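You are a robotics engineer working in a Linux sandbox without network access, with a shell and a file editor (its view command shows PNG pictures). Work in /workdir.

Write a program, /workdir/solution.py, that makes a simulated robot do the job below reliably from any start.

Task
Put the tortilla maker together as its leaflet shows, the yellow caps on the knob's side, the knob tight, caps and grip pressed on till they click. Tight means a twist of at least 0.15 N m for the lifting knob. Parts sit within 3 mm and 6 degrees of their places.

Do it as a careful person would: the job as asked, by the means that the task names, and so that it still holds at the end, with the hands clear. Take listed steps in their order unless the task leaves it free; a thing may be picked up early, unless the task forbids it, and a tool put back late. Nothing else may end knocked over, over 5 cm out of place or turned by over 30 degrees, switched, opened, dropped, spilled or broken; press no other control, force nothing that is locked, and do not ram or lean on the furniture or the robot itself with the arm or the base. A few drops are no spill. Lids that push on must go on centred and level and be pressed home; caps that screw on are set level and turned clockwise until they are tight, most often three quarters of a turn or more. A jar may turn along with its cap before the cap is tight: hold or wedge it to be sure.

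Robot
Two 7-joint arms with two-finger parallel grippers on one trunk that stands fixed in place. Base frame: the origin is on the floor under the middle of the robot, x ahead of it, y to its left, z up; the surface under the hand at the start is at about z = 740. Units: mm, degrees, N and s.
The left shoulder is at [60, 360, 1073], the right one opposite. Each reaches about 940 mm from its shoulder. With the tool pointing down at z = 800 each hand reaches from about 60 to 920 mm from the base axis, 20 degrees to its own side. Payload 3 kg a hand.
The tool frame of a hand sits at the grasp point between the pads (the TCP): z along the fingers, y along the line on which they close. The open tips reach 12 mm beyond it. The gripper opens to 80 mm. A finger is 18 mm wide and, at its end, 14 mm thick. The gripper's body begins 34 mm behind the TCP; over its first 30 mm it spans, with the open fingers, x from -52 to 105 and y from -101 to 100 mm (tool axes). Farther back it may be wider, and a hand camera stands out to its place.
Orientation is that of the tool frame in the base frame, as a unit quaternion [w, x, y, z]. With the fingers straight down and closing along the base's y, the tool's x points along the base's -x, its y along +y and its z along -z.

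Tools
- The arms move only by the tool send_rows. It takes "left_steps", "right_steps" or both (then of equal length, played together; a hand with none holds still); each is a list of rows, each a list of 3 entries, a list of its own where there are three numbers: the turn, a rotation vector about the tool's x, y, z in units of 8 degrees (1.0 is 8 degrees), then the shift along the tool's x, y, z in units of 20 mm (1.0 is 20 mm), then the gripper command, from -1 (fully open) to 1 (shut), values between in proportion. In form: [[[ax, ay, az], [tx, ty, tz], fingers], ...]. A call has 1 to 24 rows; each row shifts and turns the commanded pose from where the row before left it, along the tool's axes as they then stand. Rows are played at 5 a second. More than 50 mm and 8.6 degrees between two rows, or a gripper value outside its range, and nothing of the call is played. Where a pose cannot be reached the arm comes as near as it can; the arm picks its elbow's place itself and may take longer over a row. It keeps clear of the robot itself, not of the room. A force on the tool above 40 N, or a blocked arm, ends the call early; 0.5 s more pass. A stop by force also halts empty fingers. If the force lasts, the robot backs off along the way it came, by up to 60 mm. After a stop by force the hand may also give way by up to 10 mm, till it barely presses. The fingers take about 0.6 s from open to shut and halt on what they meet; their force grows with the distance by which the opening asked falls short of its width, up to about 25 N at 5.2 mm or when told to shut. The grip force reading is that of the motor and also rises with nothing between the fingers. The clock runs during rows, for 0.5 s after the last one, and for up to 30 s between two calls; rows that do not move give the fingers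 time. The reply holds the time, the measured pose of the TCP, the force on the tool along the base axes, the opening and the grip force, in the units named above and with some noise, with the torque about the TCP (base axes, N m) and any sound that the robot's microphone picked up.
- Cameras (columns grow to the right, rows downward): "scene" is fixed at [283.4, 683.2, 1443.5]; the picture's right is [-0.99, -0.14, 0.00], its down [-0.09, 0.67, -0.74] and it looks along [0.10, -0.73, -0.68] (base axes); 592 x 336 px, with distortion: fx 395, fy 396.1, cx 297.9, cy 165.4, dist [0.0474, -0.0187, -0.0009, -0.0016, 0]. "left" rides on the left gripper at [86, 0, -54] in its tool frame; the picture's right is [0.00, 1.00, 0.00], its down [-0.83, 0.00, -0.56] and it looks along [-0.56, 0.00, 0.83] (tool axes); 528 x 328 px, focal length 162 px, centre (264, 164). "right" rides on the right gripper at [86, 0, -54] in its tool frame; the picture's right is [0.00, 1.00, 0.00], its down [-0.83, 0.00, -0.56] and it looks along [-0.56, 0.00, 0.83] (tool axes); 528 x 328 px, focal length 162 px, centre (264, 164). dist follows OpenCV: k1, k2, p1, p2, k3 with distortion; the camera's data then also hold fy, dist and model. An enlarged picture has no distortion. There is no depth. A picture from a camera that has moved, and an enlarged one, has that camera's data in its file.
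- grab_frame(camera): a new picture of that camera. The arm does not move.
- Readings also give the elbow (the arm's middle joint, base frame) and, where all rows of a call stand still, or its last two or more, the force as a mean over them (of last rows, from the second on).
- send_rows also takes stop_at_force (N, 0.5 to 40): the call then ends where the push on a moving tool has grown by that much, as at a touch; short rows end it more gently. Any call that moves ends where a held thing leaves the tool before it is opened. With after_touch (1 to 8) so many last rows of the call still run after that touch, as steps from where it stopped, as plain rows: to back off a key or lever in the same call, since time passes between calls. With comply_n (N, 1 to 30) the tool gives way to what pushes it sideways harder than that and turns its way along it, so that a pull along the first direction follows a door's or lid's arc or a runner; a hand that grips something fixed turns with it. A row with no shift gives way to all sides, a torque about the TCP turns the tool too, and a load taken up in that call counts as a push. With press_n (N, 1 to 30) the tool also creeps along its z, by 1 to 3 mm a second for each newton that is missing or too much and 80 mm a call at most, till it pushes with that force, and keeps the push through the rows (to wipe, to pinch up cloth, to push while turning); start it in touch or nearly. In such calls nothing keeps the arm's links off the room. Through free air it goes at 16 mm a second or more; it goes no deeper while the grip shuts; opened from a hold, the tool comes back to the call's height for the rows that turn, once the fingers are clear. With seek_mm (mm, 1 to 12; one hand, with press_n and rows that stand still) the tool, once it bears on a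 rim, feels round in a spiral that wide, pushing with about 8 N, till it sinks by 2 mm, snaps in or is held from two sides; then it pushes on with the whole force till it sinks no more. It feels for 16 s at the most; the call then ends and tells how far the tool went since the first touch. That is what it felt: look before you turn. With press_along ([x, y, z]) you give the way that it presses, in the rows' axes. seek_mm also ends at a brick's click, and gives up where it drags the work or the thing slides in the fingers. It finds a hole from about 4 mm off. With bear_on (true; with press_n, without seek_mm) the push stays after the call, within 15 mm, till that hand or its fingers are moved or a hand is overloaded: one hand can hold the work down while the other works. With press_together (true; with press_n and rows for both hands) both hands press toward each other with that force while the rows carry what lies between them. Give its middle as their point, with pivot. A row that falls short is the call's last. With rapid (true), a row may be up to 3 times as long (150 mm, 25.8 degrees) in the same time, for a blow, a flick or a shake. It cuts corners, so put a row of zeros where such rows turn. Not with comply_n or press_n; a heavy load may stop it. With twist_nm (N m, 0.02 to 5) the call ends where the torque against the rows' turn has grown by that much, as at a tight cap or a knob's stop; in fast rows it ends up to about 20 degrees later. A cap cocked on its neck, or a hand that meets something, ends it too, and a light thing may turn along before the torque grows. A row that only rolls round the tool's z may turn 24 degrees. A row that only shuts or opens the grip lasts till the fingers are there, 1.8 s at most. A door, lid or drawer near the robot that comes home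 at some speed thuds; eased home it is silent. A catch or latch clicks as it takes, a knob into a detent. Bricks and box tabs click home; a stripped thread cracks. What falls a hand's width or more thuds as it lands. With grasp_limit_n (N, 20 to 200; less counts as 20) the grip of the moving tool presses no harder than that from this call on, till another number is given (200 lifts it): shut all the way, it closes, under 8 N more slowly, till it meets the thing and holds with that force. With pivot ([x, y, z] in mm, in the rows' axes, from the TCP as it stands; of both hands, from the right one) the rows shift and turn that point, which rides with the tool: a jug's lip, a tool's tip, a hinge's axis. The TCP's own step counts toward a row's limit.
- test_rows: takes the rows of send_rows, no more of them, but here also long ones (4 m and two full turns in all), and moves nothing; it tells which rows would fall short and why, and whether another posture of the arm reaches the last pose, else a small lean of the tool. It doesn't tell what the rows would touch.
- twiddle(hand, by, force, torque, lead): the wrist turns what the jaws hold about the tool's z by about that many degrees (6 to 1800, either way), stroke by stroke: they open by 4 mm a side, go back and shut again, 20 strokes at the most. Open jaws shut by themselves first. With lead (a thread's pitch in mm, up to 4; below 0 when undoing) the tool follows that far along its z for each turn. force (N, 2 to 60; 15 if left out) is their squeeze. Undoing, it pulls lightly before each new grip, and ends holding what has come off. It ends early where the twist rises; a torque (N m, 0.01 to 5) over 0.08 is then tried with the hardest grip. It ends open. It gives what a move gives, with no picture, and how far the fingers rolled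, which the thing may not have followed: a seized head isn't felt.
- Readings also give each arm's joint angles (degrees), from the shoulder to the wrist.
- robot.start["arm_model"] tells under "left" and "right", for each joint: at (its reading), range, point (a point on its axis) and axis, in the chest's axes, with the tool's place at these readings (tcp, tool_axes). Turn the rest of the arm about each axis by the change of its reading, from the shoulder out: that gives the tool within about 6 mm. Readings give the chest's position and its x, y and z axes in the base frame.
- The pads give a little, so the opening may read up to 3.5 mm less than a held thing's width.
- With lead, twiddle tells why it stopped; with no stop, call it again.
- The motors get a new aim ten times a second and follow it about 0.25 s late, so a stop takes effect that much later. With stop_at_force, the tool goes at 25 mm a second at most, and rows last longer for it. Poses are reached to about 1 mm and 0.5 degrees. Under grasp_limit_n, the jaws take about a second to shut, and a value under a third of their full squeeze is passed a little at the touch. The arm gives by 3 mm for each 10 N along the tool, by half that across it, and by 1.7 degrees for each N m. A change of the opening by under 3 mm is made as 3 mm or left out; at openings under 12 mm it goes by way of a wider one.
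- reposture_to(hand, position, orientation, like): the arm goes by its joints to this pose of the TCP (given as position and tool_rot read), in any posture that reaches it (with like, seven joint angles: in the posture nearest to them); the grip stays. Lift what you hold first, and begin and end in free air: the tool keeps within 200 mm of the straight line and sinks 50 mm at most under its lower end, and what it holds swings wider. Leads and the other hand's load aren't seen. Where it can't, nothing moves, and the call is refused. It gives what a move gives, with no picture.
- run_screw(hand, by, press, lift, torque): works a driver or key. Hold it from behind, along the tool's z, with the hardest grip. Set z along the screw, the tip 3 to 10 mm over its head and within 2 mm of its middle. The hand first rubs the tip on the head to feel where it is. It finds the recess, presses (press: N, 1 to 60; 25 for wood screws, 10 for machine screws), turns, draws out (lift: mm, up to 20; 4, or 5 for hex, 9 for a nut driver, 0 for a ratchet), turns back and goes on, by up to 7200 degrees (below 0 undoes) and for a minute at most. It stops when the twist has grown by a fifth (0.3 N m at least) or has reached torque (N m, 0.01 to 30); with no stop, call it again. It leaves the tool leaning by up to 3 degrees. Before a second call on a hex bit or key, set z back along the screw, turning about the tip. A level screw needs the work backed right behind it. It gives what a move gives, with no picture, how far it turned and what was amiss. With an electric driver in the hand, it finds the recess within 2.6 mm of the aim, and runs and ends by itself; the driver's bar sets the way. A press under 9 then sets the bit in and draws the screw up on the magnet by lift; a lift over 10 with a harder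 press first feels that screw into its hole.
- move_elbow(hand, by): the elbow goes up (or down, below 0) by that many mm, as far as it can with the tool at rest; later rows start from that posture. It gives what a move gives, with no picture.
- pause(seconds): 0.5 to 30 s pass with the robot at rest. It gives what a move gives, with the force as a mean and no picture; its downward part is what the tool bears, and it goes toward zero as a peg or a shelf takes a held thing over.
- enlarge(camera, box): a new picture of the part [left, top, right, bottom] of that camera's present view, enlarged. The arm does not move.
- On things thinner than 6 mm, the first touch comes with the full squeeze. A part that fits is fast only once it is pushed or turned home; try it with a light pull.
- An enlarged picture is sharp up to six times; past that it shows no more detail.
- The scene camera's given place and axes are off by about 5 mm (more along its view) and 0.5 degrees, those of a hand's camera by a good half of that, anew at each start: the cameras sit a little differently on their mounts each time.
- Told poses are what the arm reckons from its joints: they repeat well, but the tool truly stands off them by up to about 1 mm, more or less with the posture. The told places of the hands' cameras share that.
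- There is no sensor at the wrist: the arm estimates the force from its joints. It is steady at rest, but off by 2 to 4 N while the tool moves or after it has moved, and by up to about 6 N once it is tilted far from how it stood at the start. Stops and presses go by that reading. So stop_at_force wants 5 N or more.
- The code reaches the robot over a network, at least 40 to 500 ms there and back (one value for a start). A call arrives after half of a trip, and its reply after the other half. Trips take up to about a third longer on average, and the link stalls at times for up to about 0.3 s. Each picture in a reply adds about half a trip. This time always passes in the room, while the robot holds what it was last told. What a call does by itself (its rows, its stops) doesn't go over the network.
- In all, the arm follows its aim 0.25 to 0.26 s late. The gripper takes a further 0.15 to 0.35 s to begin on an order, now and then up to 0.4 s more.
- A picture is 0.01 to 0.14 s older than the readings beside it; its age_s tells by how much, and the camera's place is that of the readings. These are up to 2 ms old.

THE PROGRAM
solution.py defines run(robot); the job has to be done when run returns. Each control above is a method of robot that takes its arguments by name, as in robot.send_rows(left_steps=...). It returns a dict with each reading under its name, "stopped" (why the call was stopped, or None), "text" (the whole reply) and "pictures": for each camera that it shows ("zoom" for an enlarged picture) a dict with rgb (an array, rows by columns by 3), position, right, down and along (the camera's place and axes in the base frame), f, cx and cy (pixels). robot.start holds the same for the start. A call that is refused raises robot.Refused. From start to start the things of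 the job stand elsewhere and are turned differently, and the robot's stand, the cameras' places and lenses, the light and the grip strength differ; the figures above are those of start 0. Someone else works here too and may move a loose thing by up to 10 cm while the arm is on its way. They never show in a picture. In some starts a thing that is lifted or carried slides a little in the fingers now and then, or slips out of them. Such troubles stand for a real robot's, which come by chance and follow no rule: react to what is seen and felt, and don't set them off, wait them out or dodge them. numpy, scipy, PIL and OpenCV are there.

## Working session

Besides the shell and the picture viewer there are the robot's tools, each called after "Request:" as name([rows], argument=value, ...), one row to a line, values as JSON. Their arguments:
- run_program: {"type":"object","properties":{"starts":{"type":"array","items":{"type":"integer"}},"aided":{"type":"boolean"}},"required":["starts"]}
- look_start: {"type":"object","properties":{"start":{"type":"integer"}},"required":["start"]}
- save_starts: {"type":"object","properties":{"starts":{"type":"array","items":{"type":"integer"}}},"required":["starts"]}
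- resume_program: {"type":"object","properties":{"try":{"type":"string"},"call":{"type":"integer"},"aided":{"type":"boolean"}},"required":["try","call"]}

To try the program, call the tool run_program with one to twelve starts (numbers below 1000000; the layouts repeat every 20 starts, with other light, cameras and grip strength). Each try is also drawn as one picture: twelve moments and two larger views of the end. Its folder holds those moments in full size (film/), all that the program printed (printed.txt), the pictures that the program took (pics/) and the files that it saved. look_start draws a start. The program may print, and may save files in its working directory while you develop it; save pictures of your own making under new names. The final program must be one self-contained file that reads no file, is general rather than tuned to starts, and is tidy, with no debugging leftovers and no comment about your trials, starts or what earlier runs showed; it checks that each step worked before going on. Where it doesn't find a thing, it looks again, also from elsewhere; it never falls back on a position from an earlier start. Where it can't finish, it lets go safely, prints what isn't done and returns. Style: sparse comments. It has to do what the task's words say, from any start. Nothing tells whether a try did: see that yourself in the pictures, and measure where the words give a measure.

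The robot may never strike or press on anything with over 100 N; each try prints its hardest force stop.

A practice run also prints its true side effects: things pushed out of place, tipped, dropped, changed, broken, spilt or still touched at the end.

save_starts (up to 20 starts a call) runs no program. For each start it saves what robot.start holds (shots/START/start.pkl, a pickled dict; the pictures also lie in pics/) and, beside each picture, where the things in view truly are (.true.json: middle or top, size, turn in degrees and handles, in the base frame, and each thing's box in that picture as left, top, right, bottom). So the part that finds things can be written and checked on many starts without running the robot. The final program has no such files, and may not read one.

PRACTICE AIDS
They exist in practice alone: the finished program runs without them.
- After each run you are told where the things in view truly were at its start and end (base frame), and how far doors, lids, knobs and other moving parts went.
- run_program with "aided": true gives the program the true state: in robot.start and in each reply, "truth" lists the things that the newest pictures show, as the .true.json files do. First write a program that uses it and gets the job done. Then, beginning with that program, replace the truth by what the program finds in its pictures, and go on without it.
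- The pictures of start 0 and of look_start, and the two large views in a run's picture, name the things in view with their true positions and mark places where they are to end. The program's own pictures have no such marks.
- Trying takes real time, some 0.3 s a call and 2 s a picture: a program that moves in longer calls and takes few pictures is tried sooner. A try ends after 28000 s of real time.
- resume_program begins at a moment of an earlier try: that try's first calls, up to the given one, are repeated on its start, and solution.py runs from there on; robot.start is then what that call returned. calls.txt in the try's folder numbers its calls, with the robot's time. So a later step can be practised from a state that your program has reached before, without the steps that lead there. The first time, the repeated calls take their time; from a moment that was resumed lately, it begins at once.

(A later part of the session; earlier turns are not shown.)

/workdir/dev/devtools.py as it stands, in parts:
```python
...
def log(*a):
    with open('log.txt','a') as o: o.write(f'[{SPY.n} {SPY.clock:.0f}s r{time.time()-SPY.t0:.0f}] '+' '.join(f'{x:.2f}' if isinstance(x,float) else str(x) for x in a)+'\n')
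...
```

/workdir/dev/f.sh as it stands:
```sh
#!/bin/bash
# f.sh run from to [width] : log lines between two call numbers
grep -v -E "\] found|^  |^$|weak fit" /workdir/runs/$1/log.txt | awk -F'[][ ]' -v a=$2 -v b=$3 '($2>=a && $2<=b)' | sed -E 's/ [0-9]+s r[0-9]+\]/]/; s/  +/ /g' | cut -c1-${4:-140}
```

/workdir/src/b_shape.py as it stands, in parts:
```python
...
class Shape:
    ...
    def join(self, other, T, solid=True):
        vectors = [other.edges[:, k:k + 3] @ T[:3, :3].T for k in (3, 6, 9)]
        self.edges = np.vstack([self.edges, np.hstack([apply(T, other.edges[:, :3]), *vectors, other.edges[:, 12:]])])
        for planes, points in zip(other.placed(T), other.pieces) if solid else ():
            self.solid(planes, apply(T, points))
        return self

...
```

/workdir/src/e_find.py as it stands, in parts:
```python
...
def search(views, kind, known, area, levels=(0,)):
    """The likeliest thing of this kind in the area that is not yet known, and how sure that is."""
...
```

Request:
run_program(starts=[86,88,97,87,80,75,63,64,69,70])

```text
start 86: the program ran to its end; ended at 1747 s after 1323 calls; force stops 0; side effects: none; picture: runs/038_start86/film.png
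truly, at the start (base frame, mm): tortilla maker base middle [509.0, -61.0, 752.0], turned 89.0 degrees; press liner middle [643.0, -317.0, 751.0], turned -93.0 degrees; short press post middle [429.0, 328.0, 773.0], turned -139.0 degrees; short press post middle [500.0, 248.0, 755.0], turned 94.0 degrees; tall press post middle [374.0, 133.0, 785.0], turned -174.0 degrees; tall press post middle [630.0, 349.0, 785.0], turned -38.0 degrees; pressing plate middle [622.0, 139.0, 762.0], turned -101.0 degrees; press lever middle [608.0, 280.0, 751.0], turned -86.0 degrees; hinge pin middle [410.0, -298.0, 755.0], turned -3.0 degrees; hinge pin middle [450.0, -300.0, 755.0], turned -3.0 degrees; lifting knob middle [721.0, -453.0, 754.0], turned 81.0 degrees; pin cap middle [404.0, -388.0, 755.0], turned -4.0 degrees; pin cap middle [444.0, -391.0, 755.0], turned -4.0 degrees; lever grip middle [489.0, -341.0, 759.0], turned -3.0 degrees; pin rest middle [450.0, -339.0, 747.0], turned -93.0 degrees; post holder middle [430.0, 147.0, 750.0], turned -90.0 degrees
truly, at the end (base frame, mm): tortilla maker base middle [508.0, -55.0, 752.0], turned 93.0 degrees; press liner middle [508.0, -42.0, 771.0], turned 93.0 degrees; short press post middle [404.0, -35.0, 781.0], turned 93.0 degrees; short press post middle [407.0, -87.0, 781.0], turned -87.0 degrees; tall press post middle [610.0, -24.0, 793.0], turned 93.0 degrees; tall press post middle [612.0, -76.0, 793.0], turned 93.0 degrees; pressing plate middle [493.0, -57.0, 786.0], turned 93.0 degrees; press lever middle [493.0, -57.0, 820.0], turned 93.0 degrees; hinge pin middle [406.0, -65.0, 796.0], turned -178.0 degrees; hinge pin middle [562.0, 157.0, 747.0], turned -81.0 degrees; lifting knob middle [556.0,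 1.0, 798.0], turned 12.0 degrees; pin cap middle [404.0, -388.0, 755.0], turned -3.0 degrees; pin cap middle [444.0, -391.0, 755.0], turned -3.0 degrees; lever grip middle [489.0, -341.0, 759.0], turned -3.0 degrees
175 no way to bring the short post to its place
232 no way to bring the short post to its place
975 the pin does not go through
1092 something has been moved
1149 no way to bring the pin to its place
1206 no way to bring the pin to its place
1263 no way to bring the pin to its place
1320 no way to bring the pin to its place
Stopped, because no way to bring the pin to its place. Not done: the lever's pin, the first cap, the second cap, the grip, straightening the lever.

start 88: the program ran to its end; ended at 1300 s after 1220 calls; force stops 0; side effects: tortilla pin1 on the floor; picture: runs/038_start88/film.png
truly, at the start (base frame, mm): tortilla maker base middle [746.0, -76.0, 752.0], turned -89.0 degrees; press liner middle [813.0, -342.0, 751.0], turned -90.0 degrees; short press post middle [560.0, -176.0, 773.0], turned 171.0 degrees; short press post middle [822.0, 328.0, 773.0], turned -142.0 degrees; tall press post middle [596.0, 301.0, 785.0], turned -58.0 degrees; tall press post middle [684.0, 141.0, 758.0], turned 3.0 degrees; pressing plate middle [832.0, 118.0, 762.0], turned -87.0 degrees; press lever middle [851.0, 273.0, 751.0], turned -91.0 degrees; hinge pin middle [624.0, -313.0, 755.0], turned 1.0 degrees; hinge pin middle [664.0, -312.0, 755.0], turned 1.0 degrees; lifting knob middle [922.0, -359.0, 754.0], turned 117.0 degrees; pin cap middle [624.0, -403.0, 755.0], turned 1.0 degrees; pin cap middle [664.0, -403.0, 755.0], turned 1.0 degrees; lever grip middle [705.0, -350.0, 759.0], turned 1.0 degrees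; post holder middle [612.0, 134.0, 750.0], turned -98.0 degrees; pin rest middle [666.0, -351.0, 747.0], turned -89.0 degrees
truly, at the end (base frame, mm): tortilla maker base middle [651.0, -100.0, 752.0], turned -76.0 degrees; press liner middle [655.0, -113.0, 771.0], turned -76.0 degrees; short press post middle [758.0, -101.0, 781.0], turned -76.0 degrees; short press post middle [745.0, -50.0, 781.0], turned 104.0 degrees; tall press post middle [545.0, -100.0, 793.0], turned -76.0 degrees; tall press post middle [557.0, -150.0, 793.0], turned 104.0 degrees; pressing plate middle [666.0, -96.0, 786.0], turned -76.0 degrees; press lever middle [667.0, -97.0, 820.0], turned -77.0 degrees; hinge pin middle [751.0, -73.0, 796.0], turned 14.0 degrees; hinge pin middle [381.0, 110.0, 7.0], turned -120.0 degrees; lifting knob middle [615.0, -165.0, 798.0], turned -131.0 degrees; pin cap middle [624.0, -403.0, 755.0], turned 1.0 degrees; pin cap middle [664.0, -403.0, 755.0], turned 1.0 degrees; lever grip middle [705.0, -350.0, 759.0], turned 1.0 degrees
729 the pin does not go through
972 the pin is not in its place
1046 no way to bring the pin to its place
1103 no way to bring the pin to its place
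1160 no way to bring the pin to its place
1217 no way to bring the pin to its place
Stopped, because no way to bring the pin to its place. Not done: the lever's pin, the first cap, the second cap, the grip, straightening the lever.

start 97: the program ran to its end; ended at 1185 s after 964 calls; force stops 0; side effects: none; picture: runs/038_start97/film.png
truly, at the start (base frame, mm): tortilla maker base middle [396.0, -76.0, 752.0], turned -95.0 degrees; press liner middle [537.0, -383.0, 751.0], turned -105.0 degrees; short press post middle [579.0, -72.0, 773.0], turned -95.0 degrees; short press post middle [205.0, 260.0, 773.0], turned -98.0 degrees; tall press post middle [217.0, 41.0, 785.0], turned -59.0 degrees; tall press post middle [601.0, 356.0, 785.0], turned -47.0 degrees; pressing plate middle [497.0, 154.0, 762.0], turned -98.0 degrees; press lever middle [331.0, 324.0, 751.0], turned -89.0 degrees; hinge pin middle [293.0, -265.0, 755.0], turned -6.0 degrees; hinge pin middle [333.0, -270.0, 755.0], turned -6.0 degrees; lifting knob middle [230.0, -164.0, 754.0], turned 155.0 degrees; pin cap middle [281.0, -355.0, 755.0], turned -7.0 degrees; pin cap middle [321.0, -360.0, 755.0], turned -7.0 degrees; lever grip middle [369.0, -313.0, 759.0], turned -7.0 degrees; tortilla maker leaflet middle [743.0, -33.0, 873.0], turned -89.0 degrees; pin rest middle [330.0, -308.0, 747.0], turned -97.0 degrees
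truly, at the end (base frame, mm): tortilla maker base middle [396.0, -76.0, 752.0], turned -95.0 degrees; press liner middle [396.0, -90.0, 771.0], turned -95.0 degrees; short press post middle [501.0, -59.0, 781.0], turned 85.0 degrees; short press post middle [497.0, -111.0, 781.0], turned -95.0 degrees; tall press post middle [291.0, -94.0, 793.0], turned -95.0 degrees; tall press post middle [296.0, -42.0, 793.0], turned 85.0 degrees; pressing plate middle [412.0, -77.0, 786.0], turned -94.0 degrees; press lever middle [412.0, -79.0, 820.0], turned -95.0 degrees; hinge pin middle [294.0, -66.0, 820.0], turned -5.0 degrees; hinge pin middle [499.0, -82.0, 796.0], turned 176.0 degrees; lifting knob middle [342.0, -127.0, 798.0], turned -24.0 degrees; pin cap middle [495.0, -130.0, 797.0], turned -5.0 degrees; pin cap middle [290.0, -114.0, 820.0], turned 175.0 degrees; lever grip middle [551.0, -90.0, 820.0], turned 85.0 degrees
192 the fingers missed the short post

start 87: the program ran to its end; ended at 830 s after 594 calls; force stops 0; side effects: none; picture: runs/038_start87/film.png
truly, at the start (base frame, mm): tortilla maker base middle [654.0, -82.0, 752.0], turned -83.0 degrees; press liner middle [735.0, -284.0, 751.0], turned -90.0 degrees; short press post middle [476.0, -142.0, 773.0], turned 66.0 degrees; short press post middle [617.0, 384.0, 773.0], turned 31.0 degrees; tall press post middle [450.0, 287.0, 785.0], turned 23.0 degrees; tall press post middle [451.0, 72.0, 785.0], turned 145.0 degrees; pressing plate middle [708.0, 144.0, 762.0], turned 177.0 degrees; press lever middle [747.0, 294.0, 751.0], turned -94.0 degrees; hinge pin middle [498.0, -306.0, 755.0], turned 17.0 degrees; hinge pin middle [536.0, -294.0, 755.0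], turned 17.0 degrees; lifting knob middle [802.0, -403.0, 754.0], turned 39.0 degrees; pin cap middle [523.0, -393.0, 755.0], turned 17.0 degrees; pin cap middle [561.0, -381.0, 755.0], turned 17.0 degrees; lever grip middle [587.0, -319.0, 759.0], turned 17.0 degrees; pin rest middle [549.0, -330.0, 747.0], turned -73.0 degrees; post holder middle [530.0, 147.0, 750.0], turned -90.0 degrees
truly, at the end (base frame, mm): tortilla maker base middle [636.0, -83.0, 752.0], turned -82.0 degrees; press liner middle [639.0, -97.0, 771.0], turned -81.0 degrees; short press post middle [735.0, -42.0, 781.0], turned 98.0 degrees; short press post middle [742.0, -94.0, 781.0], turned -82.0 degrees; tall press post middle [538.0, -124.0, 793.0], turned -81.0 degrees; tall press post middle [530.0, -72.0, 793.0], turned -81.0 degrees; pressing plate middle [656.0, -74.0, 816.0], turned -82.0 degrees; press lever middle [747.0, 294.0, 751.0], turned -94.0 degrees; hinge pin middle [498.0, -306.0, 755.0], turned 17.0 degrees; hinge pin middle [536.0, -294.0, 755.0], turned 17.0 degrees; lifting knob middle [802.0, -403.0, 754.0], turned 39.0 degrees; pin cap middle [523.0, -393.0, 755.0], turned 17.0 degrees; pin cap middle [561.0, -381.0, 755.0], turned 17.0 degrees; lever grip middle [587.0, -319.0, 759.0], turned 17.0 degrees
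317 the plate does not go down into its place
383 the plate does not lie as it did
436 no way to bring the plate to its place
488 the plate is nowhere to be seen
540 no way to bring the plate to its place
592 the plate is nowhere to be seen
Stopped, because the plate is nowhere to be seen. Not done: the plate, the plate's pin, the knob, straightening the plate, the lever, the lever's pin, the first cap, the second cap, the grip, straightening the lever.

start 80: the program ran to its end; ended at 1244 s after 977 calls; force stops 0; side effects: none; picture: runs/038_start80/film.png
truly, at the start (base frame, mm): tortilla maker base middle [455.0, -65.0, 752.0], turned -90.0 degrees; press liner middle [485.0, -307.0, 751.0], turned 86.0 degrees; short press post middle [302.0, 307.0, 773.0], turned 173.0 degrees; short press post middle [275.0, -84.0, 773.0], turned 129.0 degrees; tall press post middle [257.0, 96.0, 785.0], turned -10.0 degrees; tall press post middle [672.0, 70.0, 785.0], turned -20.0 degrees; pressing plate middle [496.0, 143.0, 762.0], turned -90.0 degrees; press lever middle [542.0, 279.0, 751.0], turned -100.0 degrees; hinge pin middle [283.0, -242.0, 755.0], turned -4.0 degrees; hinge pin middle [323.0, -245.0, 755.0], turned -4.0 degrees; lifting knob middle [332.0, -429.0, 754.0], turned 81.0 degrees; pin cap middle [274.0, -332.0, 755.0], turned -5.0 degrees; pin cap middle [314.0, -335.0, 755.0], turned -5.0 degrees; lever grip middle [361.0, -287.0, 759.0], turned -5.0 degrees; pin rest middle [322.0, -284.0, 747.0], turned -95.0 degrees; post holder middle [330.0, 147.0, 750.0], turned -90.0 degrees
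truly, at the end (base frame, mm): tortilla maker base middle [453.0, -66.0, 752.0], turned -90.0 degrees; press liner middle [453.0, -79.0, 771.0], turned -90.0 degrees; short press post middle [556.0, -92.0, 781.0], turned 90.0 degrees; short press post middle [556.0, -40.0, 781.0], turned -90.0 degrees; tall press post middle [350.0, -92.0, 793.0], turned -90.0 degrees; tall press post middle [350.0, -40.0, 793.0], turned -90.0 degrees; pressing plate middle [469.0, -66.0, 786.0], turned -90.0 degrees; press lever middle [468.0, -66.0, 820.0], turned -90.0 degrees; hinge pin middle [557.0, -64.0, 796.0], turned 0.0 degrees; hinge pin middle [350.0, -63.0, 820.0], turned 0.0 degrees; lifting knob middle [403.0, -121.0, 798.0], turned -5.0 degrees; pin cap middle [556.0, -112.0, 796.0], turned 0.0 degrees; pin cap middle [350.0, -112.0, 820.0], turned 0.0 degrees; lever grip middle [608.0, -66.0, 820.0], turned 90.0 degrees
271 the plate does not lie as it did

start 75: the program ran to its end; ended at 1290 s after 1004 calls; force stops 0; side effects: none; picture: runs/038_start75/film.png
truly, at the start (base frame, mm): tortilla maker base middle [667.0, -90.0, 752.0], turned -89.0 degrees; press liner middle [731.0, -293.0, 751.0], turned -77.0 degrees; short press post middle [456.0, 80.0, 773.0], turned -67.0 degrees; short press post middle [586.0, 269.0, 773.0], turned -79.0 degrees; tall press post middle [473.0, -84.0, 785.0], turned 171.0 degrees; tall press post middle [488.0, -15.0, 785.0], turned -4.0 degrees; pressing plate middle [740.0, 118.0, 762.0], turned -99.0 degrees; press lever middle [792.0, 301.0, 751.0], turned -83.0 degrees; hinge pin middle [479.0, -281.0, 755.0], turned 12.0 degrees; hinge pin middle [518.0, -273.0, 755.0],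 turned 12.0 degrees; lifting knob middle [668.0, -440.0, 754.0], turned -163.0 degrees; pin cap middle [495.0, -370.0, 755.0], turned 11.0 degrees; pin cap middle [535.0, -362.0, 755.0], turned 11.0 degrees; lever grip middle [566.0, -303.0, 759.0], turned 11.0 degrees; post holder middle [530.0, 147.0, 750.0], turned -90.0 degrees; pin rest middle [528.0, -310.0, 747.0], turned -79.0 degrees
truly, at the end (base frame, mm): tortilla maker base middle [640.0, -91.0, 752.0], turned -89.0 degrees; press liner middle [641.0, -106.0, 771.0], turned -89.0 degrees; short press post middle [742.0, -63.0, 781.0], turned -89.0 degrees; short press post middle [744.0, -115.0, 781.0], turned 91.0 degrees; tall press post middle [538.0, -120.0, 793.0], turned 91.0 degrees; tall press post middle [537.0, -68.0, 793.0], turned 91.0 degrees; pressing plate middle [656.0, -91.0, 786.0], turned -89.0 degrees; press lever middle [656.0, -91.0, 820.0], turned -89.0 degrees; hinge pin middle [743.0, -86.0, 796.0], turned -179.0 degrees; hinge pin middle [538.0, -91.0, 820.0], turned 1.0 degrees; lifting knob middle [591.0, -148.0, 798.0], turned -57.0 degrees; pin cap middle [539.0, -139.0, 820.0], turned 4.0 degrees; pin cap middle [744.0, -135.0, 796.0], turned 1.0 degrees; lever grip middle [796.0, -88.0, 820.0], turned 91.0 degrees
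278 the plate does not lie as it did
884 the grip slipped out of the fingers

start 63: the program ran to its end; ended at 1377 s after 984 calls; force stops 0; side effects: none; picture: runs/038_start63/film.png
truly, at the start (base frame, mm): tortilla maker base middle [429.0, -115.0, 752.0], turned -95.0 degrees; press liner middle [553.0, -341.0, 751.0], turned 90.0 degrees; short press post middle [324.0, 47.0, 777.0], turned 178.0 degrees; short press post middle [289.0, 115.0, 773.0], turned 21.0 degrees; tall press post middle [270.0, 198.0, 785.0], turned 125.0 degrees; tall press post middle [485.0, 291.0, 785.0], turned 91.0 degrees; pressing plate middle [503.0, 116.0, 762.0], turned -89.0 degrees; press lever middle [514.0, 230.0, 751.0], turned -90.0 degrees; hinge pin middle [337.0, -296.0, 755.0], turned 1.0 degrees; hinge pin middle [377.0, -296.0, 755.0], turned 1.0 degrees; lifting knob middle [273.0, -441.0, 754.0], turned 70.0 degrees; pin cap middle [336.0, -387.0, 755.0], turned 0.0 degrees; pin cap middle [376.0, -386.0, 755.0], turned 0.0 degrees; lever grip middle [418.0, -334.0, 759.0], turned 0.0 degrees; post holder middle [358.0, 97.0, 750.0], turned -92.0 degrees; pin rest middle [379.0, -334.0, 747.0], turned -90.0 degrees
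truly, at the end (base frame, mm): tortilla maker base middle [428.0, -115.0, 752.0], turned -95.0 degrees; press liner middle [427.0, -130.0, 771.0], turned -95.0 degrees; short press post middle [529.0, -151.0, 781.0], turned 85.0 degrees; short press post middle [533.0, -99.0, 781.0], turned 85.0 degrees; tall press post middle [323.0, -133.0, 793.0], turned 85.0 degrees; tall press post middle [328.0, -81.0, 793.0], turned 85.0 degrees; pressing plate middle [444.0, -118.0, 786.0], turned -95.0 degrees; press lever middle [444.0, -118.0, 820.0], turned -95.0 degrees; hinge pin middle [326.0, -104.0, 820.0], turned 176.0 degrees; hinge pin middle [531.0, -122.0, 796.0], turned 176.0 degrees; lifting knob middle [374.0, -166.0, 798.0], turned -84.0 degrees; pin cap middle [321.0, -152.0, 820.0], turned 175.0 degrees; pin cap middle [527.0, -171.0, 796.0], turned -5.0 degrees; lever grip middle [583.0, -131.0, 820.0], turned 85.0 degrees; red tape gun middle [455.0, 467.0, 769.0], turned 5.0 degrees
750 the cap does not lie as it did

start 64: the program ran to its end; ended at 1260 s after 971 calls; force stops 0; side effects: none; picture: runs/038_start64/film.png
truly, at the start (base frame, mm): tortilla maker base middle [537.0, -55.0, 752.0], turned -91.0 degrees; press liner middle [606.0, -281.0, 751.0], turned 0.0 degrees; short press post middle [377.0, -66.0, 773.0], turned 67.0 degrees; short press post middle [341.0, 308.0, 773.0], turned 114.0 degrees; tall press post middle [364.0, -18.0, 785.0], turned 12.0 degrees; tall press post middle [609.0, 403.0, 785.0], turned -69.0 degrees; pressing plate middle [540.0, 142.0, 762.0], turned -94.0 degrees; press lever middle [614.0, 280.0, 751.0], turned -82.0 degrees; hinge pin middle [382.0, -294.0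, 755.0], turned -13.0 degrees; hinge pin middle [421.0, -304.0, 755.0], turned -13.0 degrees; lifting knob middle [614.0, -420.0, 754.0], turned 85.0 degrees; pin cap middle [359.0, -382.0, 755.0], turned -14.0 degrees; pin cap middle [398.0, -392.0, 755.0], turned -14.0 degrees; lever grip middle [452.0, -351.0, 759.0], turned -14.0 degrees; pin rest middle [413.0, -342.0, 747.0], turned -104.0 degrees; post holder middle [380.0, 147.0, 750.0], turned -90.0 degrees
truly, at the end (base frame, mm): tortilla maker base middle [538.0, -56.0, 752.0], turned -92.0 degrees; press liner middle [538.0, -70.0, 771.0], turned -92.0 degrees; short press post middle [642.0, -33.0, 781.0], turned 88.0 degrees; short press post middle [640.0, -85.0, 781.0], turned 88.0 degrees; tall press post middle [434.0, -80.0, 793.0], turned 88.0 degrees; tall press post middle [436.0, -27.0, 793.0], turned -92.0 degrees; pressing plate middle [553.0, -57.0, 786.0], turned -92.0 degrees; press lever middle [554.0, -57.0, 820.0], turned -91.0 degrees; hinge pin middle [641.0, -57.0, 796.0], turned 178.0 degrees; hinge pin middle [435.0, -50.0, 820.0], turned -2.0 degrees; lifting knob middle [486.0, -110.0, 798.0], turned 165.0 degrees; pin cap middle [434.0, -99.0, 820.0], turned -2.0 degrees; pin cap middle [639.0, -105.0, 796.0], turned -2.0 degrees; lever grip middle [694.0, -60.0, 820.0], turned 89.0 degrees
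390 the pin is not in its place

start 69: the program ran to its end; ended at 1028 s after 880 calls; force stops 1, the hardest at 40 N; side effects: none; picture: runs/038_start69/film.png
truly, at the start (base frame, mm): tortilla maker base middle [751.0, -105.0, 752.0], turned -90.0 degrees; press liner middle [786.0, -290.0, 751.0], turned -175.0 degrees; short press post middle [534.0, -165.0, 773.0], turned -10.0 degrees; short press post middle [590.0, -132.0, 773.0], turned 142.0 degrees; tall press post middle [528.0, 38.0, 785.0], turned 155.0 degrees; tall press post middle [647.0, 328.0, 785.0], turned -77.0 degrees; pressing plate middle [764.0, 117.0, 762.0], turned -93.0 degrees; press lever middle [751.0, 235.0, 751.0], turned -89.0 degrees; hinge pin middle [539.0, -319.0, 755.0], turned 13.0 degrees; hinge pin middle [578.0, -310.0, 755.0], turned 13.0 degrees; lifting knob middle [833.0, -429.0, 754.0], turned 74.0 degrees; pin cap middle [558.0, -407.0, 755.0], turned 12.0 degrees; pin cap middle [597.0, -399.0, 755.0], turned 12.0 degrees; lever grip middle [627.0, -339.0, 759.0], turned 13.0 degrees; post holder middle [580.0, 97.0, 750.0], turned -90.0 degrees; pin rest middle [588.0, -347.0, 747.0], turned -78.0 degrees
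truly, at the end (base frame, mm): tortilla maker base middle [636.0, -106.0, 752.0], turned -92.0 degrees; press liner middle [636.0, -120.0, 771.0], turned -92.0 degrees; short press post middle [740.0, -84.0, 781.0], turned -92.0 degrees; short press post middle [738.0, -136.0, 781.0], turned -92.0 degrees; tall press post middle [532.0, -129.0, 793.0], turned 88.0 degrees; tall press post middle [534.0, -77.0, 793.0], turned -92.0 degrees; pressing plate middle [652.0, -106.0, 786.0], turned -92.0 degrees; press lever middle [651.0, -107.0, 820.0], turned -92.0 degrees; hinge pin middle [739.0, -108.0, 796.0], turned 178.0 degrees; hinge pin middle [533.0, -100.0, 820.0], turned 178.0 degrees; lifting knob middle [584.0, -159.0, 798.0], turned 27.0 degrees; pin cap middle [532.0, -148.0, 820.0], turned 178.0 degrees; pin cap middle [737.0, -156.0, 796.0], turned -2.0 degrees; lever grip middle [791.0, -113.0, 820.0], turned 88.0 degrees
268 the plate does not lie as it did

start 70: the program ran to its end; ended at 1258 s after 1118 calls; force stops 0; side effects: none; picture: runs/038_start70/film.png
truly, at the start (base frame, mm): tortilla maker base middle [530.0, -171.0, 752.0], turned -94.0 degrees; press liner middle [620.0, -393.0, 751.0], turned 101.0 degrees; short press post middle [323.0, 11.0, 773.0], turned 37.0 degrees; short press post middle [322.0, 80.0, 773.0], turned 176.0 degrees; tall press post middle [328.0, -145.0, 785.0], turned -91.0 degrees; tall press post middle [347.0, -98.0, 785.0], turned -8.0 degrees; pressing plate middle [571.0, 45.0, 762.0], turned -81.0 degrees; press lever middle [574.0, 209.0, 751.0], turned -87.0 degrees; hinge pin middle [407.0, -352.0, 755.0], turned -1.0 degrees; hinge pin middle [447.0, -353.0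, 755.0], turned -1.0 degrees; lifting knob middle [410.0, -549.0, 754.0], turned 168.0 degrees; pin cap middle [403.0, -443.0, 755.0], turned -2.0 degrees; pin cap middle [443.0, -444.0, 755.0], turned -2.0 degrees; lever grip middle [487.0, -393.0, 759.0], turned -2.0 degrees; pin rest middle [448.0, -392.0, 747.0], turned -92.0 degrees; tortilla maker leaflet middle [840.0, -32.0, 873.0], turned -86.0 degrees
truly, at the end (base frame, mm): tortilla maker base middle [532.0, -173.0, 752.0], turned -95.0 degrees; press liner middle [530.0, -186.0, 771.0], turned -94.0 degrees; short press post middle [632.0, -207.0, 781.0], turned -95.0 degrees; short press post middle [636.0, -155.0, 781.0], turned 85.0 degrees; tall press post middle [431.0, -138.0, 793.0], turned -95.0 degrees; tall press post middle [427.0, -190.0, 793.0], turned 85.0 degrees; pressing plate middle [547.0, -175.0, 786.0], turned -95.0 degrees; press lever middle [547.0, -175.0, 820.0], turned -95.0 degrees; hinge pin middle [429.0, -162.0, 820.0], turned 175.0 degrees; hinge pin middle [634.0, -179.0, 796.0], turned 176.0 degrees; lifting knob middle [477.0, -224.0, 798.0], turned -89.0 degrees; pin cap middle [630.0, -227.0, 796.0], turned -5.0 degrees; pin cap middle [425.0, -210.0, 820.0], turned 175.0 degrees; lever grip middle [686.0, -186.0, 820.0], turned 85.0 degrees; red tape gun middle [505.0, 417.0, 769.0], turned 5.0 degrees
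truly, parts that move: brown carton right bottom flap turns from 90 (shut) to 0 (open) degrees: -0 at the start, -0 to -0 on the way, -0 at the end; brown carton right wall turns from 90 (shut) to 0 (open) degrees: 2 at the start, 2 to 2 on the way, 2 at the end
305 the plate does not go down into its place
373 something has been moved
430 the plate does not lie as it did
949 the cap does not lie as it did
```

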